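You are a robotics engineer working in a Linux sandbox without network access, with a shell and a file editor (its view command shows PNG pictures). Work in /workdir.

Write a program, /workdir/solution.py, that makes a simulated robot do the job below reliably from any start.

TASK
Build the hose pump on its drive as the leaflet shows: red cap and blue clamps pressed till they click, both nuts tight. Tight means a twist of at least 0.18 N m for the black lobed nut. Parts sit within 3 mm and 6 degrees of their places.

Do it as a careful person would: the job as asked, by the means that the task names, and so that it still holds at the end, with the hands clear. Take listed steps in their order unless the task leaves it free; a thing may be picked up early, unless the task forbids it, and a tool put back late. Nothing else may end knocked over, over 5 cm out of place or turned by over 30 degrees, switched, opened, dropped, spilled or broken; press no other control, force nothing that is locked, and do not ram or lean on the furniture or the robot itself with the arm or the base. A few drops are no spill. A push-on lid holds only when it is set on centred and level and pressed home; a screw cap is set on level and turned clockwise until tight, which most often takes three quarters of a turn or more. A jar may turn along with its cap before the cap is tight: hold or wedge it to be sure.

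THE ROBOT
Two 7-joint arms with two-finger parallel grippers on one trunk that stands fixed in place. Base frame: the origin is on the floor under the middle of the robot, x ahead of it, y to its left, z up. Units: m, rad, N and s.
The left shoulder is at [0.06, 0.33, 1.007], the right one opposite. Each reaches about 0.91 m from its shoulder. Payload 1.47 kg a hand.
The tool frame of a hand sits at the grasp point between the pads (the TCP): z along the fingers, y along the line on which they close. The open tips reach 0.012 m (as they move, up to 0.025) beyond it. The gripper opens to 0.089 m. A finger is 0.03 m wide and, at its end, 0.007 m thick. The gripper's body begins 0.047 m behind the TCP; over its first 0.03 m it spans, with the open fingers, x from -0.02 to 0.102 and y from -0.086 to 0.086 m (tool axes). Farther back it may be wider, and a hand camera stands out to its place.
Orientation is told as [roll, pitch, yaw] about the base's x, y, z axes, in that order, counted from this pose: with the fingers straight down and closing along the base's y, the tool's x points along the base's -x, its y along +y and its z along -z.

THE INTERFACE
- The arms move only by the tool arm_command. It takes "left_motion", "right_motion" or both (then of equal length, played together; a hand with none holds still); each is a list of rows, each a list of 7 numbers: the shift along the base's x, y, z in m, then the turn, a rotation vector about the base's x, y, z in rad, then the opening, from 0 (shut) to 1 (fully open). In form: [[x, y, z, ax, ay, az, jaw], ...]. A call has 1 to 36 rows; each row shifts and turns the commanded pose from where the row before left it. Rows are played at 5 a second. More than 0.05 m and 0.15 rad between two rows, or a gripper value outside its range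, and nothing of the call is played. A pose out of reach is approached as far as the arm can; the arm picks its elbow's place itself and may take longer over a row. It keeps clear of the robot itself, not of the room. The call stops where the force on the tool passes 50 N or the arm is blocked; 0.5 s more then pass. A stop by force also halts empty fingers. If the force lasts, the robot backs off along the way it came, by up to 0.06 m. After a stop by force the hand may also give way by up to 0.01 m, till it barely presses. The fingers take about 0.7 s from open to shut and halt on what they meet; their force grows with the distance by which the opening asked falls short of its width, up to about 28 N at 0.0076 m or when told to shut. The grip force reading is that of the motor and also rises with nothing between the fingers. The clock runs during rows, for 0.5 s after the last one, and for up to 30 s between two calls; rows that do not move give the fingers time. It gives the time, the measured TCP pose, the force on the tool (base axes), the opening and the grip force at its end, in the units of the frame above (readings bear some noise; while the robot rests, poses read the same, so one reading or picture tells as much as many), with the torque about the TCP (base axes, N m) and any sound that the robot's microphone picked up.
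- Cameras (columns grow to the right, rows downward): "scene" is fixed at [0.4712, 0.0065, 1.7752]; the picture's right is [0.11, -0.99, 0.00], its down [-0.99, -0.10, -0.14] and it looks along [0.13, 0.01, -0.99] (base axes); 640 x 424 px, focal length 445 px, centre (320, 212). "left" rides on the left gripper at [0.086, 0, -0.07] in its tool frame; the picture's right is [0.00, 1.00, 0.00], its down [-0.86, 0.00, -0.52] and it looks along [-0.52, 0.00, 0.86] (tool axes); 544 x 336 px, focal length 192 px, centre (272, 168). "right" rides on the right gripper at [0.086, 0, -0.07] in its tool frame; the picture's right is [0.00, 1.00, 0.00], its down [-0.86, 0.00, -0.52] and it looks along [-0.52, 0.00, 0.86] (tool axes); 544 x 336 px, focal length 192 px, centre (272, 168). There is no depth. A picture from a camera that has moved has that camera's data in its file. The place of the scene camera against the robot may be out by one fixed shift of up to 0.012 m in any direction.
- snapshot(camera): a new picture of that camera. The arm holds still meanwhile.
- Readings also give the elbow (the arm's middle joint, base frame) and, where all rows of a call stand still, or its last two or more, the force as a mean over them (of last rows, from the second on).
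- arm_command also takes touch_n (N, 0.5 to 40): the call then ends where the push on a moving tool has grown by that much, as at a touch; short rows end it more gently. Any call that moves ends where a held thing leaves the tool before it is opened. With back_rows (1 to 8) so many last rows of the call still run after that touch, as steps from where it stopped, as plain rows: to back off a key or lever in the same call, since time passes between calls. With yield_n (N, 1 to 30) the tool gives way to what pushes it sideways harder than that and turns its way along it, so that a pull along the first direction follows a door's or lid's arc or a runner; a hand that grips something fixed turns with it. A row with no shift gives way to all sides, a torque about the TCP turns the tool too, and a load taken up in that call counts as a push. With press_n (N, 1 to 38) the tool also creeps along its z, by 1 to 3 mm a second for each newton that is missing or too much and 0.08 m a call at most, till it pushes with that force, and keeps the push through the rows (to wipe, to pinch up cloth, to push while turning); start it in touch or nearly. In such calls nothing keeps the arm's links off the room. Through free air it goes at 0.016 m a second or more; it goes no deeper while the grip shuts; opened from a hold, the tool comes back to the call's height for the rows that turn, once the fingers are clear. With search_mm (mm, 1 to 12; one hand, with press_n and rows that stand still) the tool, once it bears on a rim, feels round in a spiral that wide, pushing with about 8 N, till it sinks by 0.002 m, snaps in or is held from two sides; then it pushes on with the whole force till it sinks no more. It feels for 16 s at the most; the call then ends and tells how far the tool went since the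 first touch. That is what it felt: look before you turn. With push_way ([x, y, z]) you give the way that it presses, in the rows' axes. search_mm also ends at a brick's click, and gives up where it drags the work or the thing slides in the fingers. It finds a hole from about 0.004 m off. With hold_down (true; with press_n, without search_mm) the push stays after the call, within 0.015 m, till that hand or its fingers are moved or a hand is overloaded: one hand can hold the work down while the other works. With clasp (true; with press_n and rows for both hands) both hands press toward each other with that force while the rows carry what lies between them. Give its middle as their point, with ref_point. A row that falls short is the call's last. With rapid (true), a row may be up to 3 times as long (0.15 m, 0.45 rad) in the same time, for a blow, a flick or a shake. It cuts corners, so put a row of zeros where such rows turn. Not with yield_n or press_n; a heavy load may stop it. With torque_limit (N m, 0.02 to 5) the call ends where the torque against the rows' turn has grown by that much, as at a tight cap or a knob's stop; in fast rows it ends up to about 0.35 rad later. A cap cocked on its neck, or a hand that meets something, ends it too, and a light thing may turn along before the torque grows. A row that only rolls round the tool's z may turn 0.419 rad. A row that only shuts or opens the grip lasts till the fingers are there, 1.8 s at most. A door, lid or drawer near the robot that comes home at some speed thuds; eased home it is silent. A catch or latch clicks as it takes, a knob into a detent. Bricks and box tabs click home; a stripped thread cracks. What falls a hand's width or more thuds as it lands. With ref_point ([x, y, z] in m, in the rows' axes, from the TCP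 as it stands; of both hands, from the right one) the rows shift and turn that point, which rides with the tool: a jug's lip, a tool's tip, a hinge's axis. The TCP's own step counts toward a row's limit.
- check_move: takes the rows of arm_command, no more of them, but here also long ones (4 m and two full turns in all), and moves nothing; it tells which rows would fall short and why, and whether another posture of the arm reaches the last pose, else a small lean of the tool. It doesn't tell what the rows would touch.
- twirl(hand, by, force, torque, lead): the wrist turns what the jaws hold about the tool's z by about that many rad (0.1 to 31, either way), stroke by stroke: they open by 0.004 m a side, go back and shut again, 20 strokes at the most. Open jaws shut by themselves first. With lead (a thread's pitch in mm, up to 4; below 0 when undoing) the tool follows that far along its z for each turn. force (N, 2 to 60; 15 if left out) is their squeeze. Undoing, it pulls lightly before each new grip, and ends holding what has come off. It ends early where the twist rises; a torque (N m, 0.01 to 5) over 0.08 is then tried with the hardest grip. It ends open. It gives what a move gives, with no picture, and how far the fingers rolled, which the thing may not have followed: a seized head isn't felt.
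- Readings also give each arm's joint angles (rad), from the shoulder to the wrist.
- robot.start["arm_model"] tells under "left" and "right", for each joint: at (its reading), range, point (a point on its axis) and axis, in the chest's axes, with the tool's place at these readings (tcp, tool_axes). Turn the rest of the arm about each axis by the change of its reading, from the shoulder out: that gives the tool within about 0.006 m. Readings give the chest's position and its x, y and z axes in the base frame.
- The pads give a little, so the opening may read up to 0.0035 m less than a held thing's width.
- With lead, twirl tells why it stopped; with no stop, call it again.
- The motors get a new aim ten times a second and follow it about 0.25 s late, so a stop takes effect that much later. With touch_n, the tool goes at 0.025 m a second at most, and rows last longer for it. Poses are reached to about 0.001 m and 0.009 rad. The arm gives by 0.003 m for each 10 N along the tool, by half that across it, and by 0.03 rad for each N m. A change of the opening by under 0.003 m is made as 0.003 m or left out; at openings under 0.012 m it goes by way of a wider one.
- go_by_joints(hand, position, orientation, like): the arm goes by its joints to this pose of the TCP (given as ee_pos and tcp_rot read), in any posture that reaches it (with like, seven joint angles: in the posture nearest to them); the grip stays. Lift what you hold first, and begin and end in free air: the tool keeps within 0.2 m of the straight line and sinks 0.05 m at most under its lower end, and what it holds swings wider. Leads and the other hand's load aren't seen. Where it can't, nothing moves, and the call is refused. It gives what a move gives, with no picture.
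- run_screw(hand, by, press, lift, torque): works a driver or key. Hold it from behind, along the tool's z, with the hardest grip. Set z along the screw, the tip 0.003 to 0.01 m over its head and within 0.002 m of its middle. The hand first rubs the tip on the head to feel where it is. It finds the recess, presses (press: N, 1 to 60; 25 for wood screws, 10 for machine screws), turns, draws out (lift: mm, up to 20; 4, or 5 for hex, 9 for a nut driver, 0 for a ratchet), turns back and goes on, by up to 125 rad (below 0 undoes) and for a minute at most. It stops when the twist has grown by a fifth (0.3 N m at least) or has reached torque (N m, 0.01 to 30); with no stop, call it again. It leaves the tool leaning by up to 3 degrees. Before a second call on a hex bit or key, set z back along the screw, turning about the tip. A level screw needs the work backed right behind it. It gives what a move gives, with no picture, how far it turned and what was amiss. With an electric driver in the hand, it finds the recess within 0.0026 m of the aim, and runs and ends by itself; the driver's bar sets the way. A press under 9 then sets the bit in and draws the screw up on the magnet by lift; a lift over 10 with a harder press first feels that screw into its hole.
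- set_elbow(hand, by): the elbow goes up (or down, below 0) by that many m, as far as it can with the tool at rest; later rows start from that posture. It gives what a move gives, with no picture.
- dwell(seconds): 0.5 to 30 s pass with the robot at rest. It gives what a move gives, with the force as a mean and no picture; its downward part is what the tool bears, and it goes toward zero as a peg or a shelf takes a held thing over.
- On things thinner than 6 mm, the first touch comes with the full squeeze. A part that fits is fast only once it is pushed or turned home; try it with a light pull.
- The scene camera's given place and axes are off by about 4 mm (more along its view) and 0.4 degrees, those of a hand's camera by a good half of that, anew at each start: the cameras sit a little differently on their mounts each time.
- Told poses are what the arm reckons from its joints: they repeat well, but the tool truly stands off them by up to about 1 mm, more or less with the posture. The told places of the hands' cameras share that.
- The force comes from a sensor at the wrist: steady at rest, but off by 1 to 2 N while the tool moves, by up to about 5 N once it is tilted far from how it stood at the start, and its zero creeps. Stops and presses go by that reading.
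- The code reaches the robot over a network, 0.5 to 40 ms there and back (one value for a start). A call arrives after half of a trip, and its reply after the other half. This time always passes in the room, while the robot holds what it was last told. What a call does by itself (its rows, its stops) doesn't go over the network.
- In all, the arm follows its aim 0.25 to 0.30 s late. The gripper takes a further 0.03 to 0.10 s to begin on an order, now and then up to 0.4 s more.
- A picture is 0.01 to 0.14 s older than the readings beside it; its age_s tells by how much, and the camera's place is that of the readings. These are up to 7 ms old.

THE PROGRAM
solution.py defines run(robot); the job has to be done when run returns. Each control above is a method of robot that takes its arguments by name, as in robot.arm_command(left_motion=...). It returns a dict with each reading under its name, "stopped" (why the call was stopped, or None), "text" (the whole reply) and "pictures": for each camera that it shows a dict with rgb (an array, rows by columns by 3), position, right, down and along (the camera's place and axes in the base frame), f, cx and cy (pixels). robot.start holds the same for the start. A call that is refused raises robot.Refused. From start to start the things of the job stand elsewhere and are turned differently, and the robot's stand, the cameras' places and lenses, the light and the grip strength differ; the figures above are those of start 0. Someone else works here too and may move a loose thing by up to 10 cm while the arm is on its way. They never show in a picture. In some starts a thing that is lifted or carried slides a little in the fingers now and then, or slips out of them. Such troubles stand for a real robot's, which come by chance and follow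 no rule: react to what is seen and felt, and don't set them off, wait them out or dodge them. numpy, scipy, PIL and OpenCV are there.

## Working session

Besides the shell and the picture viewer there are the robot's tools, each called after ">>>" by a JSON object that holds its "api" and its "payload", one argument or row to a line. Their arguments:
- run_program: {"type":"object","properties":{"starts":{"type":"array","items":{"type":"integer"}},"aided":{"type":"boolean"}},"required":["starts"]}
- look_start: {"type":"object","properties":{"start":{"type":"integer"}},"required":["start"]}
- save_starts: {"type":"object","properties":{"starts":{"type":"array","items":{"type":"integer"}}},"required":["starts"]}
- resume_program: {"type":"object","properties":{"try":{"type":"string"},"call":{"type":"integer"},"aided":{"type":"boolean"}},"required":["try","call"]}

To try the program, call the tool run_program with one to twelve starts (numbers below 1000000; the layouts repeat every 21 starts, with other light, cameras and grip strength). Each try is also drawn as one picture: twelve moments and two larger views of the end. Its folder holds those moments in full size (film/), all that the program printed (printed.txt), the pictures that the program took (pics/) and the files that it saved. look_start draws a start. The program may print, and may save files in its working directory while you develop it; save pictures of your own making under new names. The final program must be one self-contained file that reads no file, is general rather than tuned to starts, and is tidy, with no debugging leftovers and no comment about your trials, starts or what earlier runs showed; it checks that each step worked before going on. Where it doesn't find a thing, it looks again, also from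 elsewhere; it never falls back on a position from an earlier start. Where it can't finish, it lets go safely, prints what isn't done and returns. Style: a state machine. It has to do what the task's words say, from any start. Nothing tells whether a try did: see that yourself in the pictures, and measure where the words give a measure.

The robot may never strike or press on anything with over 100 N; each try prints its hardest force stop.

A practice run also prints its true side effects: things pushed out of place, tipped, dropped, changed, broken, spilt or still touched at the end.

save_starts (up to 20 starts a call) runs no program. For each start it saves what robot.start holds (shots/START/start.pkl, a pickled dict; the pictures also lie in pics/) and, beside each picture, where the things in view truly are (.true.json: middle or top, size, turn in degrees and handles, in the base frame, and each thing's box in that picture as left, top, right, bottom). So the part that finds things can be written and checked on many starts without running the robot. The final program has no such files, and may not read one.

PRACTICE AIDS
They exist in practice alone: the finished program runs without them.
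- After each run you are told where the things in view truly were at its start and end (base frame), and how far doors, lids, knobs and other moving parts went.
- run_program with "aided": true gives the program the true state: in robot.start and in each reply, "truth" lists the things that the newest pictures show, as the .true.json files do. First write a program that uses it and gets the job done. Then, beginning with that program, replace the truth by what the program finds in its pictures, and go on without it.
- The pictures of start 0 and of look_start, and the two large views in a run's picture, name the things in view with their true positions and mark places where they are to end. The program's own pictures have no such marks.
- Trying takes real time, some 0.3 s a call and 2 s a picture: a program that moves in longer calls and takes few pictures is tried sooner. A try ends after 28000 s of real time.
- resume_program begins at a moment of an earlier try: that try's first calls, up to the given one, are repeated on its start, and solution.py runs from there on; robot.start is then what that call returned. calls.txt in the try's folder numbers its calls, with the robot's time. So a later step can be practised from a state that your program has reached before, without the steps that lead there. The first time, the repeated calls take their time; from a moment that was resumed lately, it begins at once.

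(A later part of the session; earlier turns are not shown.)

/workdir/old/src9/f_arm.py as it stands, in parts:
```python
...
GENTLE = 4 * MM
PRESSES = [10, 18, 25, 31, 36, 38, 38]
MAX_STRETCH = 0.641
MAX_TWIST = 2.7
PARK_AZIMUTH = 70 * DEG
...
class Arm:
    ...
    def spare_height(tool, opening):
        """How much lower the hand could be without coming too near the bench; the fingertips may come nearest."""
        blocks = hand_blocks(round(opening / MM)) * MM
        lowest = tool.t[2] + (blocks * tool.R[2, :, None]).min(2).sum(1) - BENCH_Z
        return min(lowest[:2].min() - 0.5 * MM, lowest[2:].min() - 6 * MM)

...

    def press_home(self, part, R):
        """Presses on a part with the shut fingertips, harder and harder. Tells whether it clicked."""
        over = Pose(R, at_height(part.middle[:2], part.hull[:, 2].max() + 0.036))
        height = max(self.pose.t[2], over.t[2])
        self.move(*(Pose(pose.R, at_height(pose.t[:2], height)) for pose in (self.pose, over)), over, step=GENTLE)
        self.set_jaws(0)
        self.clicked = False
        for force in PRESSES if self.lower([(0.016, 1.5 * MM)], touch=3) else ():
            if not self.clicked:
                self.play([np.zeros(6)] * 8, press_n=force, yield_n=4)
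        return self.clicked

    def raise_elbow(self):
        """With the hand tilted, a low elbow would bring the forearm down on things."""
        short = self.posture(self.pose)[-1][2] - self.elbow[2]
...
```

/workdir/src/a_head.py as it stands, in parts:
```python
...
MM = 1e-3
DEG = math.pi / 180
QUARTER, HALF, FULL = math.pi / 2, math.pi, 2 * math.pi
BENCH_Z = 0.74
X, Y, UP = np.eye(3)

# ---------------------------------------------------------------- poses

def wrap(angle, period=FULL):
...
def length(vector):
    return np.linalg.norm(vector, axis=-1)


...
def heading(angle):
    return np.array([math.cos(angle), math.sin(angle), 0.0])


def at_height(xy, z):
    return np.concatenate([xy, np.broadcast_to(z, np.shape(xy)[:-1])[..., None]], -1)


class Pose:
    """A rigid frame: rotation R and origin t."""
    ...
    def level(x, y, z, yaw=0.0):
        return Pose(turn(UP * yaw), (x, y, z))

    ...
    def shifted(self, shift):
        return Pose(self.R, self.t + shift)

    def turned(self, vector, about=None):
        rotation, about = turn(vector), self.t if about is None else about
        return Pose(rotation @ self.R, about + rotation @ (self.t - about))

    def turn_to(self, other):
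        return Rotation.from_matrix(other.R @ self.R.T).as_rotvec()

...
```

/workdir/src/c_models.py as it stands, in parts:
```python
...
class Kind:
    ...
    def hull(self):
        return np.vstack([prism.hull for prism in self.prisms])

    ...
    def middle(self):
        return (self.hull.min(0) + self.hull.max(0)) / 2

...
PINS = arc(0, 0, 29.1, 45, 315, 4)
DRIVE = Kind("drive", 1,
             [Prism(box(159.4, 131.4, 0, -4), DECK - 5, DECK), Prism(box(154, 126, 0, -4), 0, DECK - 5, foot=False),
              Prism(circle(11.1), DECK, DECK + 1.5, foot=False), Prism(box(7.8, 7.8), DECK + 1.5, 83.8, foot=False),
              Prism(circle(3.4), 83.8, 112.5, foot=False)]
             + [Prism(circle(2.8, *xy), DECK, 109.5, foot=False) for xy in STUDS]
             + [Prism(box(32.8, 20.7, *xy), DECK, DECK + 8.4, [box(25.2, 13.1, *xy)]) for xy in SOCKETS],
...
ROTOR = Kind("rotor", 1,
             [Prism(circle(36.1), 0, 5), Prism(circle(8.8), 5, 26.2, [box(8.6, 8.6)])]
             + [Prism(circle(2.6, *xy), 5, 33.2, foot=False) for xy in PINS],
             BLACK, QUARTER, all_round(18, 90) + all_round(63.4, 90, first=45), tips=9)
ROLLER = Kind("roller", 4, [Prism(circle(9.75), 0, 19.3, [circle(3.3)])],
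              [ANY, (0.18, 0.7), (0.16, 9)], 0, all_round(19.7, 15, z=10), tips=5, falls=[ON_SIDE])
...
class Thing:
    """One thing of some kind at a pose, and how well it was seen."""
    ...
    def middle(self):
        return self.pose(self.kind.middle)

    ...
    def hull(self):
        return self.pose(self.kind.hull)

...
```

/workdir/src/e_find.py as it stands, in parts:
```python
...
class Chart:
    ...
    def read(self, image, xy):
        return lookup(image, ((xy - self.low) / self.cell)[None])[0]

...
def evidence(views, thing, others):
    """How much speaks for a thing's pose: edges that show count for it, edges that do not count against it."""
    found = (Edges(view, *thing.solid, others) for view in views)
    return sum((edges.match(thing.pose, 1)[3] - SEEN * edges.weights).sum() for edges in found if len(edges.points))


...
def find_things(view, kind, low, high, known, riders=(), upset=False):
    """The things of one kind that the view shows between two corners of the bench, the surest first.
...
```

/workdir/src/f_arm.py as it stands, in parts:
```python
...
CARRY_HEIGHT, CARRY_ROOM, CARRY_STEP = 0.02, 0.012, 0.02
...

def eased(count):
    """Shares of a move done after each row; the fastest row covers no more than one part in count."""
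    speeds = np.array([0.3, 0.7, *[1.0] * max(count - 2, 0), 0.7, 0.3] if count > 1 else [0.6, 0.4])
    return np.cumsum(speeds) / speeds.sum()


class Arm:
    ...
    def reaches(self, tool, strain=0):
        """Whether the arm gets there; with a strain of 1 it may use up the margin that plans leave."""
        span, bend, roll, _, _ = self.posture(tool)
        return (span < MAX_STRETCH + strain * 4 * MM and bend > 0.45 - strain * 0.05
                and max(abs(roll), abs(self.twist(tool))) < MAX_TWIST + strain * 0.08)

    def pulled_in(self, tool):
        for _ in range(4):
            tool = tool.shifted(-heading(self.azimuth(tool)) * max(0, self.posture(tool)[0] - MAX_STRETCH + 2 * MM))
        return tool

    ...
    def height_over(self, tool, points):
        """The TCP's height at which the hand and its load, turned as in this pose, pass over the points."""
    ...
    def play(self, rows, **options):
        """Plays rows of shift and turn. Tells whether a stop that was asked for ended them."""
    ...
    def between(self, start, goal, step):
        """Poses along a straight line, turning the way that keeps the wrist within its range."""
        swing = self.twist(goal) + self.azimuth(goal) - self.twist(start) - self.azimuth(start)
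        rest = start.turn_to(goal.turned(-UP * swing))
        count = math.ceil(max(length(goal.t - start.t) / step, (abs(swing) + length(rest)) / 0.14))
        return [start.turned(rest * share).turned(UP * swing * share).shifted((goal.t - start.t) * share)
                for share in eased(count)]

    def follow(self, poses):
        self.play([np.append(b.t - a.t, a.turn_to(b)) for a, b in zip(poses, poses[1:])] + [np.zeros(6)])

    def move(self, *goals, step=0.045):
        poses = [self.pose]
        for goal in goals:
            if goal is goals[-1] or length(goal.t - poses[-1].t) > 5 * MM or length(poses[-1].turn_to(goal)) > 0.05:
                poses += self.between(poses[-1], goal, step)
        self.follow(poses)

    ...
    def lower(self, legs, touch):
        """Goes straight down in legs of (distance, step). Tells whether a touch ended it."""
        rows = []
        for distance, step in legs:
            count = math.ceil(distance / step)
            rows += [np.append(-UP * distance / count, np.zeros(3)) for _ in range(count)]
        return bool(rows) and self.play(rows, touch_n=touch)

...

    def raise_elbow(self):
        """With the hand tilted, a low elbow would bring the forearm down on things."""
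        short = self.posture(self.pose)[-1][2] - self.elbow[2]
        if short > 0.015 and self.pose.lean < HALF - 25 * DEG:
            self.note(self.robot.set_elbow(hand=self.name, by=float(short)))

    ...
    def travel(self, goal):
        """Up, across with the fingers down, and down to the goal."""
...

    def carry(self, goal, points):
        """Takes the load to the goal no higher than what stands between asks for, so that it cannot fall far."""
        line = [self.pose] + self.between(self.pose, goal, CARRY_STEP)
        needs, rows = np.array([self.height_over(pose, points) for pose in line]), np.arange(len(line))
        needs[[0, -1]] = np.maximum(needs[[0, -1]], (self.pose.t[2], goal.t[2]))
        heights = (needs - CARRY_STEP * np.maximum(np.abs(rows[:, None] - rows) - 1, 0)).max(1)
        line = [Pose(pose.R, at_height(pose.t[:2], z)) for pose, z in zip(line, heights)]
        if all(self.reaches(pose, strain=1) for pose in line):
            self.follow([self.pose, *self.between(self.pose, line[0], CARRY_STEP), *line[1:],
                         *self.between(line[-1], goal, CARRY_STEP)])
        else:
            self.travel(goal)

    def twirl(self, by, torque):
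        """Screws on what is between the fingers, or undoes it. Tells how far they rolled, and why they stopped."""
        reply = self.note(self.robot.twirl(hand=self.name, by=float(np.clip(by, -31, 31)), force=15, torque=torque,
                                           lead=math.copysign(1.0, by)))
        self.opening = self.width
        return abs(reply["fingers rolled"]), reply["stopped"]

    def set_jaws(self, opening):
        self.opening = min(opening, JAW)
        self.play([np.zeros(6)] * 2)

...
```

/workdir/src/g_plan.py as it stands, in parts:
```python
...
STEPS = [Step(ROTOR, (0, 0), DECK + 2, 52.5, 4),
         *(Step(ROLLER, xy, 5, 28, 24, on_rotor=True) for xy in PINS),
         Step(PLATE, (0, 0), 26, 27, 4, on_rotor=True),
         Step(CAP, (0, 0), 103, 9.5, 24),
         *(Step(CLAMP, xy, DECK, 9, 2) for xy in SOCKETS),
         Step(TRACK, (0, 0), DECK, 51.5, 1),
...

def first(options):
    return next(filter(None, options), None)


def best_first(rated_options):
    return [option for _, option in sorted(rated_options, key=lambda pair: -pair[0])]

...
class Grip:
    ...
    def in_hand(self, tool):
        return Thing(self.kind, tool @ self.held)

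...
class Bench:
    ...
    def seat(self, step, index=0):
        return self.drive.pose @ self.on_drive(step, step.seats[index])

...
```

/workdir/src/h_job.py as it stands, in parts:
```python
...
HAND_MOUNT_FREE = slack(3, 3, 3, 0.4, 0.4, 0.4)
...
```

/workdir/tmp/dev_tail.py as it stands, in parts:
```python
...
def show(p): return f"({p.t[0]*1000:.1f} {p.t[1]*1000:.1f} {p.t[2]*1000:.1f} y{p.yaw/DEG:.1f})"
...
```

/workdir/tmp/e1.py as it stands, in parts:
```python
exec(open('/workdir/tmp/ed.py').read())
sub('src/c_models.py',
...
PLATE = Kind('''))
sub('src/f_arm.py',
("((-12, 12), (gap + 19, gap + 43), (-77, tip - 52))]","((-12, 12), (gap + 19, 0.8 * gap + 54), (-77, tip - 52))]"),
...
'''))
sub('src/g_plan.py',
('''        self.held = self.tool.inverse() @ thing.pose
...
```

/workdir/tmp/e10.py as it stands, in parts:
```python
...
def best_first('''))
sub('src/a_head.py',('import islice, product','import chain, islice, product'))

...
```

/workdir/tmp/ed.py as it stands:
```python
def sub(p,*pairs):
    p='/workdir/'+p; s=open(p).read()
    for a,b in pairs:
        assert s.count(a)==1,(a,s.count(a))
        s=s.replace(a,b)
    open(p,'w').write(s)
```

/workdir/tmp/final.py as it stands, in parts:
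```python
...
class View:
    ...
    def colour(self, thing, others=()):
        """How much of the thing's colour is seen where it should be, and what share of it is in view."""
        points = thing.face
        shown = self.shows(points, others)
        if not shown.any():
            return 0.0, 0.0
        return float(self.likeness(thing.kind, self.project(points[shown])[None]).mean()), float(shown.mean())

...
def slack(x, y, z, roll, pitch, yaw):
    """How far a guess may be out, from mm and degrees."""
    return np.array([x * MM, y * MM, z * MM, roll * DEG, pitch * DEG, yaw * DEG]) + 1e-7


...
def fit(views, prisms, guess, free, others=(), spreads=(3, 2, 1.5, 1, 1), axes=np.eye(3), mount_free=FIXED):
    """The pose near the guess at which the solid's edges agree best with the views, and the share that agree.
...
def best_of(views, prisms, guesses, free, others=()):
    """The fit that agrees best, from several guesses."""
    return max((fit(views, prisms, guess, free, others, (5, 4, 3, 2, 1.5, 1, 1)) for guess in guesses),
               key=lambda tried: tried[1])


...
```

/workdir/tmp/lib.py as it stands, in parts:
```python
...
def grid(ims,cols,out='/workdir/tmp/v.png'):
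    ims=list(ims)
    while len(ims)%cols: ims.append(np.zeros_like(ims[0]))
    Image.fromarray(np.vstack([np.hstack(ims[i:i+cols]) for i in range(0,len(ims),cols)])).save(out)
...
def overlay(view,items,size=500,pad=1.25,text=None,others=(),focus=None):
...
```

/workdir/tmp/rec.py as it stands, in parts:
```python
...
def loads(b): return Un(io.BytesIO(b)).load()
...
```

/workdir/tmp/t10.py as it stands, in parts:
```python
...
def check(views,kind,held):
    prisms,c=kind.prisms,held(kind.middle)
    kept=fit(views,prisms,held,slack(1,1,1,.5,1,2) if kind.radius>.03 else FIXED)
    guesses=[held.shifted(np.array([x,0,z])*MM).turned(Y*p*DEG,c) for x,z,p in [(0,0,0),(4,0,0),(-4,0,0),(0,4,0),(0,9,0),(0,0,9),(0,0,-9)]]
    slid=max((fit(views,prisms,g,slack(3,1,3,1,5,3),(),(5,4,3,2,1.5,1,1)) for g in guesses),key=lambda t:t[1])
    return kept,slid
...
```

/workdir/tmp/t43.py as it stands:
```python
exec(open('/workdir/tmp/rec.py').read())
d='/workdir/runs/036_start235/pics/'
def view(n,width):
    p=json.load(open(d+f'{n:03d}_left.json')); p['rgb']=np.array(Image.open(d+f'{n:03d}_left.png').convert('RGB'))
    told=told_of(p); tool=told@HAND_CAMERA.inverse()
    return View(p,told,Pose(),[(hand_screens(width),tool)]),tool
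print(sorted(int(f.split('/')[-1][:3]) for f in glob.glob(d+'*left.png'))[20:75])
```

```bash
cd /workdir; cat >> tmp/t43.py <<'E'
ims=[]
for ns,last in (((163,165,168,170),174),((202,204,206,209),213),((241,243,245,247),252)):
    V=[view(n,20)[0] for n in ns]
    drive=find_things(V[1],DRIVE,np.array([.45,-.1]),np.array([.9,.5]),[])[0]
    pose,s=fit(V,*drive.solid,slack(4,4,.3,0,0,4),(),(6,4,3,2,1.5,1,1,1),mount_free=HAND_MOUNT_FREE); drive.pose=pose
    rotor,s2=best_of(V,ROTOR.prisms,[drive.pose@STEPS[0].seats[0].turned(UP*p*DEG) for p in (-5,0,5)],slack(.5,.5,.1,0,0,5),[drive.solid])
    v,tool=view(last,25); v.mount=V[0].mount
    pins=[rotor@Pose.level(*xy*MM,5*MM) for xy in PINS]
    k=int(np.argmin([length(p.t[:2]-tool.t[:2]) for p in pins])); seat=pins[k]
    others=[drive.solid,(ROTOR.prisms,rotor)]+[(ROLLER.prisms,p) for p in pins[:k]]
    print(last,show(drive.pose),round(s,2),round(s2,2),k,show(seat),tool.t)
    for rise in np.arange(0,32,4):
        g=seat.shifted(UP*rise*MM)
        p,s=fit([v],ROLLER.prisms,g,slack(.7,.7,3,.5,.5,4),others,(5,4,3,2,1.5,1,1))
        t=Thing(ROLLER,p)
        print('   ',rise,np.round((p.t-seat.t)*1000,1),round(s,2),'evid',round(evidence([v],t,others),1),np.round(v.colour(t,others),2))
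    ims.append(overlay(v,[(ROLLER.prisms,seat)],400,1.8,str(last),others))
grid(ims,3)
E
python tmp/t43.py
```

```text
[96, 99, 101, 103, 105, 110, 114, 116, 120, 123, 125, 127, 129, 134, 139, 141, 145, 147, 154, 157, 161, 163, 165, 168, 170, 174, 180, 189, 191, 194, 196, 200, 202, 204, 206, 209, 213, 219, 228, 230, 232, 235, 239, 241, 243, 245, 247, 252, 274, 276, 280, 282, 284, 286, 288]Traceback (most recent call last):
  File "/workdir/tmp/t43.py", line 11, in <module>
    drive=find_things(V[1],DRIVE,np.array([.45,-.1]),np.array([.9,.5]),[])[0]
          ~~~~~~~~~~~~~~~~~~~~~~~~~~~~~~~~~~~~~~~~~~~~~~~~~~~~~~~~~~~~~~~~^^^
IndexError: list index out of range
```

View /workdir/tmp/v.png

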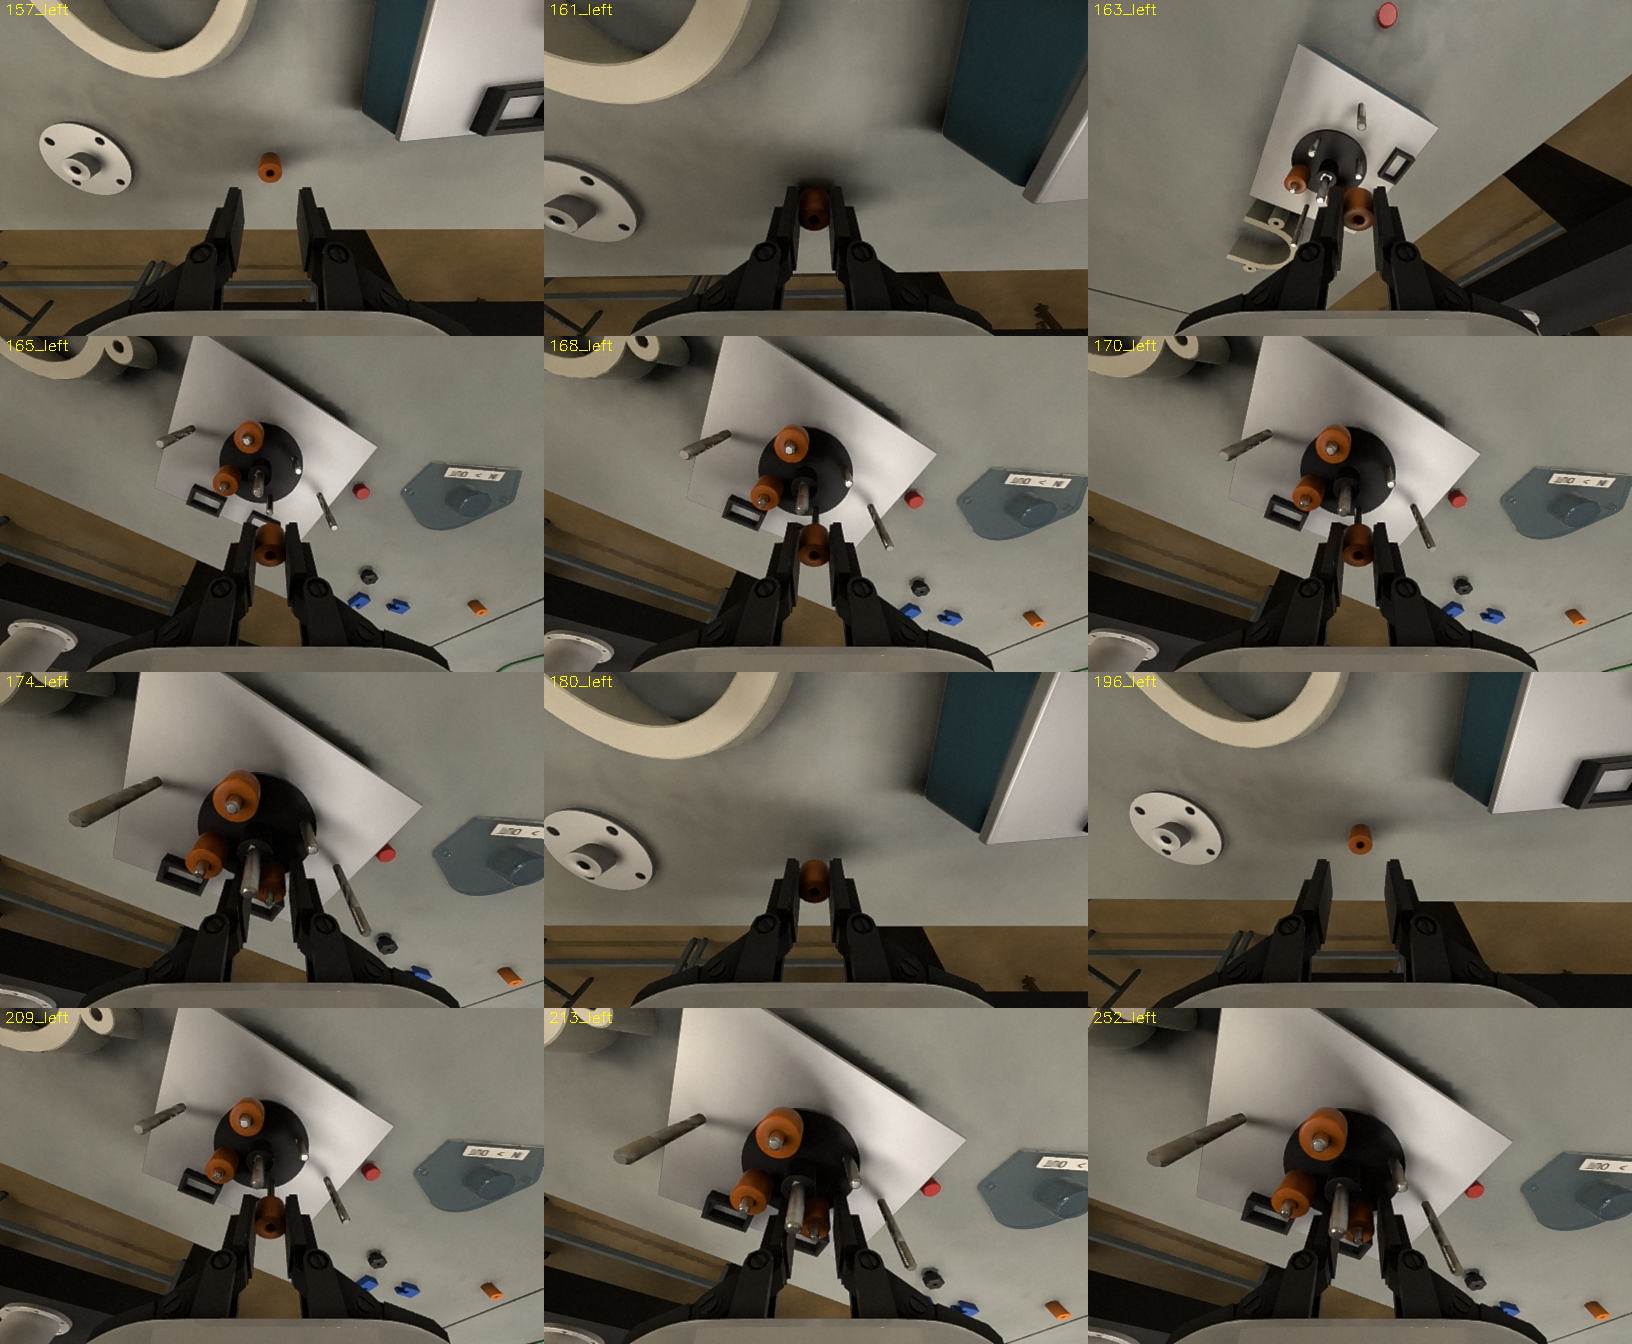

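```bash
cd /workdir; python - <<'E'
exec(open('/workdir/tmp/ed.py').read())
sub('tmp/t43.py',("    drive=find_things(V[1],DRIVE,np.array([.45,-.1]),np.array([.9,.5]),[])[0]\n",
"""    T=view(ns[-1],20)[1]; W=[view(n,20)[0] for n in ns[1:2]]
    best=max((fit(W,DRIVE.prisms,Pose.level(*(T.t+0.0291*heading(yaw+a))[:2],BENCH_Z,yaw),slack(10,10,.1,0,0,8),[(ROTOR.prisms,Pose.level(*(T.t+0.0291*heading(yaw+a))[:2],.8,yaw))],(10,6,4,3,2,1.5,1)) for yaw in np.arange(0,FULL,10*DEG) for a in np.arange(45,360,90)*DEG),key=lambda t:t[1]) if last==174 else (drive.pose,0)
    drive=Thing(DRIVE,best[0])
"""))
E
python tmp/t43.py | tail -n +2
```

```text
174 (683.1 159.5 739.4 y-83.9) 0.59 0.58 3 (664.1 137.3 804.1 y-85.9) [0.6643 0.1361 0.8345]
    0 [ 0.1 -0.3  0.7] 0.38 evid 0.7 [0.98 0.83]
    4 [0.3 0.2 4.7] 0.3 evid -3.4 [0.75 0.89]
    8 [-0.6  0.1  9.4] 0.41 evid 2.8 [0.32 1.  ]
    12 [-0.5  0.3  9.6] 0.38 evid 1.0 [0.31 1.  ]
    16 [ 0.9 -1.1 13.6] 0.2 evid -9.8 [0.11 1.  ]
    20 [ 0.3  0.  18.2] 0.17 evid -14.4 [0. 1.]
    24 [ 1.8  0.1 26.5] 0.13 evid -20.5 [0. 1.]
    28 [ 1.8 -0.5 27.2] 0.13 evid -18.9 [0. 1.]
213 (682.9 159.3 739.4 y-83.6) 0.59 0.58 3 (663.9 137.3 804.2 y-86.0) [0.6638 0.1362 0.8348]
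    0 [ 0.1 -0.4  1.2] 0.41 evid 2.4 [0.99 0.83]
    4 [0.4 0.4 4.8] 0.29 evid -3.9 [0.77 0.89]
    8 [-0.2  0.3 10.1] 0.45 evid 5.6 [0.33 1.  ]
    12 [-0.2  0.4 10.4] 0.42 evid 4.7 [0.32 1.  ]
    16 [ 0.1  0.  13.4] 0.26 evid -7.7 [0.16 1.  ]
    20 [ 0.9 -0.7 18.8] 0.17 evid -13.2 [0. 1.]
    24 [ 0.   0.4 23.1] 0.17 evid -15.0 [0. 1.]
    28 [ 2.1  0.3 28.9] 0.13 evid -20.2 [0. 1.]
252 (683.2 159.4 739.4 y-83.9) 0.58 0.58 3 (664.1 137.5 804.2 y-86.0) [0.6636 0.1361 0.832 ]
    0 [ 0.2 -0.5  1.5] 0.42 evid 2.8 [0.95 0.8 ]
    4 [0.6 0.3 4.3] 0.33 evid -1.8 [0.82 0.84]
    8 [-0.3  0.3  9.4] 0.33 evid -1.7 [0.36 0.99]
    12 [-0.9  0.   9.9] 0.27 evid -5.0 [0.3 1. ]
    16 [ 1.1 -0.5 13.4] 0.22 evid -10.2 [0.19 1.  ]
    20 [ 1.1 -0.4 18.7] 0.17 evid -15.2 [0. 1.]
    24 [ 1.7 -0.3 25.4] 0.19 evid -14.8 [0. 1.]
    28 [ 2.1  0.5 28.5] 0.14 evid -20.3 [0. 1.]
```

```bash
cd /workdir; python tmp/t41.py 2>&1 | grep -v "^  " | cut -c1-170; grep -h "elbow short" runs/03[48]_*/log.txt | sed 's/.*elbow short //' | awk '{print $1}' | sort -n | uniq -c | tr '\n' ';'; grep -h set_elbow runs/03[48]_*/log.txt | sed "s/.*'by': //" | cut -c1-5 | sort -n | tr '\n' ' '
```

```text
HIGH 202 set_down roller left tilt 30 len 68 rows 18 low max 61 high rows 4 bad [9]..[13] span 0.605 bend 0.32 roll 1.62
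HIGH 202 set_down clamp left tilt 52 len 53 rows 36 low max 22 high rows 0 bad [8]..[8] span 0.622 bend 0.39 roll 1.86
HIGH 213 set_down clamp right tilt 52 len 40 rows 31 low max 22 high rows 0 bad [3]..[8] span 0.640 bend 0.23 roll 1.98
HIGH 213 set_down clamp right tilt 52 len 62 rows 28 low max 22 high rows 0 bad [4]..[8] span 0.617 bend 0.24 roll 2.10
HIGH 214 set_down clamp left tilt 52 len 104 rows 30 low max 22 high rows 0 bad [6]..[8] span 0.591 bend 0.36 roll 1.92
HIGH 218 set_down roller right tilt 38 len 72 rows 14 low max 88 high rows 5 bad [4]..[10] span 0.572 bend 0.16 roll 1.43
HIGH 222 set_down clamp left tilt 52 len 26 rows 37 low max 22 high rows 0 bad [8]..[11] span 0.556 bend 0.34 roll 2.08
HIGH 222 set_down clamp right tilt 52 len 36 rows 26 low max 22 high rows 0 bad [3]..[9] span 0.597 bend 0.19 roll 2.30
HIGH 235 set_down nut right tilt 52 len 517 rows 29 low max 136 high rows 18 bad [2]..[16] span 0.632 bend 0.04 roll 1.53
HIGH 235 set_down clamp left tilt 52 len 108 rows 30 low max 22 high rows 0 bad [6]..[8] span 0.590 bend 0.36 roll 1.93
HIGH 238 set_down roller right tilt 30 len 216 rows 14 low max 36 high rows 0 bad [8]..[8] span 0.619 bend 0.39 roll 1.23
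set_down 116 rows 2058 high rows 173
align 207 rows 3753 high rows 2373
     10 -0;     21 0;     16 1;     29 2;      8 3;     13 4;     15 5;     18 6;      8 7;     13 8;     12 9;      9 10;      9 11;      5 12;     11 13;      6 14;      5 15;      6 16;      3 17;      8 18;      4 19;      4 20;      2 21;      3 22;      3 23;      5 24;      3 25;      7 28;      1 29;      5 30;      3 31;      1 32;      3 33;      1 34;      3 36;      2 37;      2 38;      1 39;      1 41;      3 42;      1 43;      1 44;      2 45;      2 46;      2 47;      2 48;      4 49;      1 50;      1 51;      2 53;      2 54;      1 55;      1 57;      1 58;      2 61;      1 62;      1 63;      3 64;      1 81;      1 84;0.015 0.015 0.015 0.015 0.015 0.015 0.016 0.016 0.016 0.016 0.017 0.018 0.019 0.019 0.021 0.024 0.025 0.025 0.025 0.026 0.028 0.028 0.029 0.029 0.034 0.034 0.036 0.039 0.039 0.040 0.041 0.043 0.045 0.046 0.049 0.052 0.053 0.068 0.070 0.071 0.082 0.083 0.085 0.085 0.086 0.090 0.096 0.099 0.106 0.154 
```

```bash
cd /workdir; python - <<'E'
exec(open('/workdir/tmp/ed.py').read())
s=open('src/f_arm.py').read()
a=s.index('    def press_home'); b=s.index('    def raise_elbow')
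s=s[:a]+'''    def press_home(self, part, R):
        """Presses on a part with the fingertips, harder and harder, and eases off. Tells whether it clicked."""
        over = Pose(R, at_height(part.middle[:2], part.hull[:, 2].max() + 0.036))
        height = max(self.pose.t[2], over.t[2])
        self.move(*(Pose(pose.R, at_height(pose.t[:2], height)) for pose in (self.pose, over)), over, step=GENTLE)
        self.set_jaws(NOTCH if np.ptp(part.hull @ R[:, 1]) > 20 * MM else 0)
        if self.lower([(0.016, 1.5 * MM)], touch=3):
            for force in PRESSES:
                if not self.clicked:
                    self.play([np.zeros(6)] * 8, press_n=force, yield_n=1.5)
            self.play([np.zeros(6)] * 4, press_n=1, yield_n=1)
        return self.clicked

'''+s[b:]
a=s.index('    def carry'); b=s.index('    def twirl')
s=s[:a]+'''    def low_line(self, goal, points, relief):
        """Poses to the goal, just over what stands between and tilted less by the relief, if the arm reaches them."""
        stops = [self.pulled_in(tilted_less(pose, relief)) for pose in (self.pose, goal) if relief]
        line = [self.pose]
        for stop in (*stops, goal):
            line += self.between(line[-1], stop, CARRY_STEP)
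        needs, rows = np.array([self.height_over(pose, points) for pose in line]), np.arange(len(line))
        needs[[0, -1]] = np.maximum(needs[[0, -1]], (self.pose.t[2], goal.t[2]))
        heights = (needs - CARRY_STEP * np.maximum(np.abs(rows[:, None] - rows) - 1, 0)).max(1)
        line = [Pose(pose.R, at_height(pose.t[:2], z)) for pose, z in zip(line, heights)]
        return line if all(self.reaches(pose, strain=1) for pose in line) else None

    def carry(self, goal, points):
        """Takes the load to the goal as low as it can, so that it cannot fall far."""
        line = first(self.low_line(goal, points, relief * DEG) for relief in range(0, 61, 15))
        if line:
            self.follow([self.pose, *self.between(self.pose, line[0], CARRY_STEP), *line[1:],
                         *self.between(line[-1], goal, CARRY_STEP)])
        else:
            self.travel(goal)

'''+s[b:]
open('src/f_arm.py','w').write(s)
sub('src/f_arm.py',
('PRESSES = [10, 18, 25, 31, 36, 38, 38]\n','PRESSES = [10, 18, 25, 31, 36, 38, 38]\nNOTCH = 12 * MM\n'),
('def eased(count):','''def tilted_less(tool, angle):
    return tool.turned(-tool.R[:, 1] * np.clip(math.asin(tool.R[2, 0]), 0, angle))


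def eased(count):'''))
sub('src/g_plan.py',('''def first(options):
    return next(filter(None, options), None)


''',''))
sub('src/a_head.py',('''# ---------------------------------------------------------------- poses
''','''def first(options):
    return next(filter(None, options), None)


# ---------------------------------------------------------------- poses
'''))
E
grep -n "first" src/*.py | grep -v "first(" 
cat > tmp/t44.py <<'E'
exec(open('/workdir/tmp/rec.py').read())
class Stop(Exception): pass
def carry_probe(self,goal,points):
    for relief in range(0,61,15):
        line=self.low_line(goal,points,relief*DEG)
        if line: break
    if relief:
        if line:
            low=np.array([self.load.in_hand(p).hull[:,2].min()-BENCH_Z for p in line])*1000
            steps=[(length(b.t-a.t),length(a.turn_to(b))) for a,b in zip(line,line[1:])]
            print(TAG,self.load.kind.name,self.name,f'tilt {self.load.tilt/DEG:.0f} relief {relief} rows {len(line)} low max {low.max():.0f} high rows {(low>50).sum()}',np.max(steps,0), 'hand low',round(min(self.spare_height(p,self.width) for p in line)*1000))
        else: print(TAG,'HIGH')
    raise Stop
Arm.carry=carry_probe
for d in sorted(glob.glob('/workdir/runs/03[48]_*')):
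    for n,name,b in pickle.load(open(d+'/check.pkl','rb')):
        if name in ('set_down','align'):
            job=loads(b); TAG=d[-3:]+' '+name
            try: getattr(job,name)()
            except Stop: pass
E
python tmp/t44.py
```

```text
src/a_head.py:4:take as it lies is first moved or stood up on the bench. Job, at the end of the file, is the state machine.
src/b_shapes.py:3:def arc(x, y, radius, first, last, count):
src/b_shapes.py:4:    angles = np.radians(np.linspace(first, last, count))
src/c_models.py:10:def all_round(width, step, first=0, z=0):
src/c_models.py:11:    return [Pinch(width, heading(angle * DEG), (0, 0, z), flat=False) for angle in np.arange(first, 180, step)]
src/c_models.py:17:    prisms: its solid, the main face first.
src/c_models.py:22:    falls: the turns from its first pose into the others in which it can come to rest.
src/c_models.py:69:             BLACK, QUARTER, all_round(18, 90) + all_round(63.4, 90, first=45), tips=9)
src/e_find.py:35:    """Level poses at which an outline shows at this height, with the kind's colour inside; the likeliest first."""
src/e_find.py:111:    """The things of one kind that the view shows between two corners of the bench, the surest first.
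src/f_arm.py:160:        for first in range(0, len(rows), 36):
src/f_arm.py:161:            reply = self.note(self.robot.arm_command(**{f"{self.name}_motion": rows[first:first + 36]}, **options))
src/g_plan.py:6:    entry: how far over its seat the part first meets what guides it.
src/g_plan.py:227:        """The grips with which the thing can be taken among the others, the most comfortable first."""
src/g_plan.py:251:        """Places for the thing within this arm's reach and a ring round the left shoulder, the roomiest first."""
src/g_plan.py:293:        """The first of so many moves, after which the thing can be built in, or is no longer upside down."""
src/g_plan.py:340:        """A plan that slides the drive within reach and off a thing with the least ado, or first clears its way."""
src/h_job.py:76:        """Fits a thing to several views. The first time, that also shows how the camera sits on this hand."""
202 set_down roller left tilt 30 relief 15 rows 26 low max 62 high rows 7 [0.0205 0.1382] hand low 25
202 set_down clamp left tilt 52 relief 15 rows 40 low max 23 high rows 0 [0.0026 0.1065] hand low 19
213 set_down HIGH
213 set_down clamp right tilt 52 relief 15 rows 32 low max 23 high rows 0 [0.0028 0.0998] hand low 19
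214 set_down clamp left tilt 52 relief 15 rows 34 low max 23 high rows 0 [0.0043 0.1016] hand low 18
218 set_down roller right tilt 38 relief 15 rows 22 low max 89 high rows 8 [0.021  0.1303] hand low 25
222 set_down clamp left tilt 52 relief 15 rows 41 low max 23 high rows 0 [0.0027 0.1059] hand low 20
222 set_down clamp right tilt 52 relief 30 rows 30 low max 23 high rows 0 [0.0033 0.1309] hand low 19
235 set_down nut right tilt 52 relief 15 rows 37 low max 128 high rows 17 [0.028  0.0916] hand low 23
235 set_down clamp left tilt 52 relief 15 rows 34 low max 23 high rows 0 [0.0044 0.1014] hand low 20
238 set_down roller right tilt 30 relief 15 rows 21 low max 30 high rows 0 [0.0192 0.0916] hand low 24
```

```bash
cd /workdir; python tmp/t41.py 2>&1 | grep "^  " | cut -c1-100; cat tmp/pl.py
```

```text
     203 set_down cover right tilt 38 len 184 rows 13 low max 77 high rows 3 bad []..[] span 0.615 b
     213 set_down rotor left tilt 30 len 351 rows 21 low max 66 high rows 10 bad []..[] span 0.600 b
     214 set_down roller left tilt 20 len 277 rows 17 low max 65 high rows 7 bad []..[] span 0.621 b
     214 set_down cover right tilt 20 len 230 rows 15 low max 66 high rows 6 bad []..[] span 0.600 b
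     216 set_down track left tilt 30 len 100 rows 11 low max 54 high rows 3 bad []..[] span 0.611 be
     218 set_down roller left tilt 0 len 206 rows 14 low max 146 high rows 11 bad []..[] span 0.560 
     218 set_down clamp left tilt 20 len 321 rows 20 low max 70 high rows 6 bad []..[] span 0.615 be
     219 set_down roller left tilt 30 len 191 rows 13 low max 59 high rows 4 bad []..[] span 0.593 b
     219 set_down cover right tilt 0 len 288 rows 18 low max 70 high rows 4 bad []..[] span 0.602 be
     220 set_down plate left tilt 0 len 427 rows 25 low max 145 high rows 10 bad []..[] span 0.575 b
     220 set_down plate left tilt 0 len 426 rows 25 low max 146 high rows 10 bad []..[] span 0.570 b
     220 set_down plate left tilt 0 len 416 rows 24 low max 144 high rows 9 bad []..[] span 0.577 be
     220 set_down plate left tilt 0 len 417 rows 24 low max 145 high rows 10 bad []..[] span 0.583 b
     220 set_down plate left tilt 0 len 417 rows 24 low max 144 high rows 9 bad []..[] span 0.575 be
     220 set_down plate left tilt 0 len 417 rows 24 low max 145 high rows 10 bad []..[] span 0.585 b
     220 set_down plate left tilt 0 len 417 rows 24 low max 146 high rows 10 bad []..[] span 0.571 b
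     220 set_down plate left tilt 0 len 417 rows 24 low max 145 high rows 9 bad []..[] span 0.574 be
     235 set_down cover right tilt 20 len 230 rows 15 low max 67 high rows 6 bad []..[] span 0.601 b
     239 set_down roller right tilt 60 len 70 rows 7 low max 94 high rows 4 bad []..[] span 0.611 be
     239 set_down clamp left tilt 20 len 319 rows 19 low max 72 high rows 5 bad []..[] span 0.613 be
exec(open('/workdir/tmp/rec.py').read())
def bench_of(s):
    st,v,T=shot(s)
    class R: start=st
    B=Bench(Arm(R,'left'),Arm(R,'right'))
    a,b,c,d=pickle.load(open(f'/workdir/shots/{s}/leaf.pkl','rb'))
    B.leaflet=Thing(LEAFLET,Pose(a,b)); B.front=Pose(c,d); B.drive=[t for t in T if t.kind is DRIVE][0]; B.loose=[t for t in T if t.kind is not DRIVE]
    return B
def simulate(B):
    t0=time.time(); out=[]; worst=0
    for step in STEPS:
        o=step.kind.name
        for it in range(24):
            t1=time.time(); p=B.plan_for(step); worst=max(worst,time.time()-t1)
            if p is None:
                o+=':FAIL'; B.built[step]=step.seats[0]; break
            if p.seat is not None:
                B.loose.remove(p.thing); B.built[step]=step.seats[p.seat]; break
            if p.thing is B.drive:
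                sh=p.goal.t-B.drive.pose.t; sh=unit(sh)*min(length(sh)+.012,STROKE)*.7
                o+=f':drag{(sh[:2]*1000).round().astype(int)}t{p.grip.tilt/DEG:.0f}'; B.drive.pose=B.drive.pose.shifted(sh); continue
            o+=f':{"" if p.thing.kind is step.kind else p.thing.kind.name+"-"}{p.grip.arm.name[0].upper()}{p.grip.tilt/DEG:.0f}'; p.thing.pose=p.goal
        else: o+=':LOOP'; B.built[step]=step.seats[0]
        if ':' in o: out.append(o)
    return f"{round(time.time()-t0)} {round(worst,1)} "+' '.join(out)
def draw(B,out,extra=()):
    im=np.full((620,1100,3),255,np.uint8)
    f=lambda p:np.stack([(0.7-p[:,1])*1000,(1.0-p[:,0])*1000],1).astype(int)
    for t in B.things():
        for q in f(t.hull): cv2.circle(im,tuple(q),1,(0,0,0),-1)
        cv2.putText(im,t.kind.name,tuple(f(t.middle[None])[0]),0,0.4,(200,0,0),1)
    for a in B.arms: cv2.circle(im,tuple(f(a.shoulder[None])[0]),690,(0,150,0),1)
    e=f(B.front(np.array([[0,-1,0],[0,1,0.]]))); cv2.line(im,tuple(e[0]),tuple(e[1]),(0,0,255),1)
    return im
```

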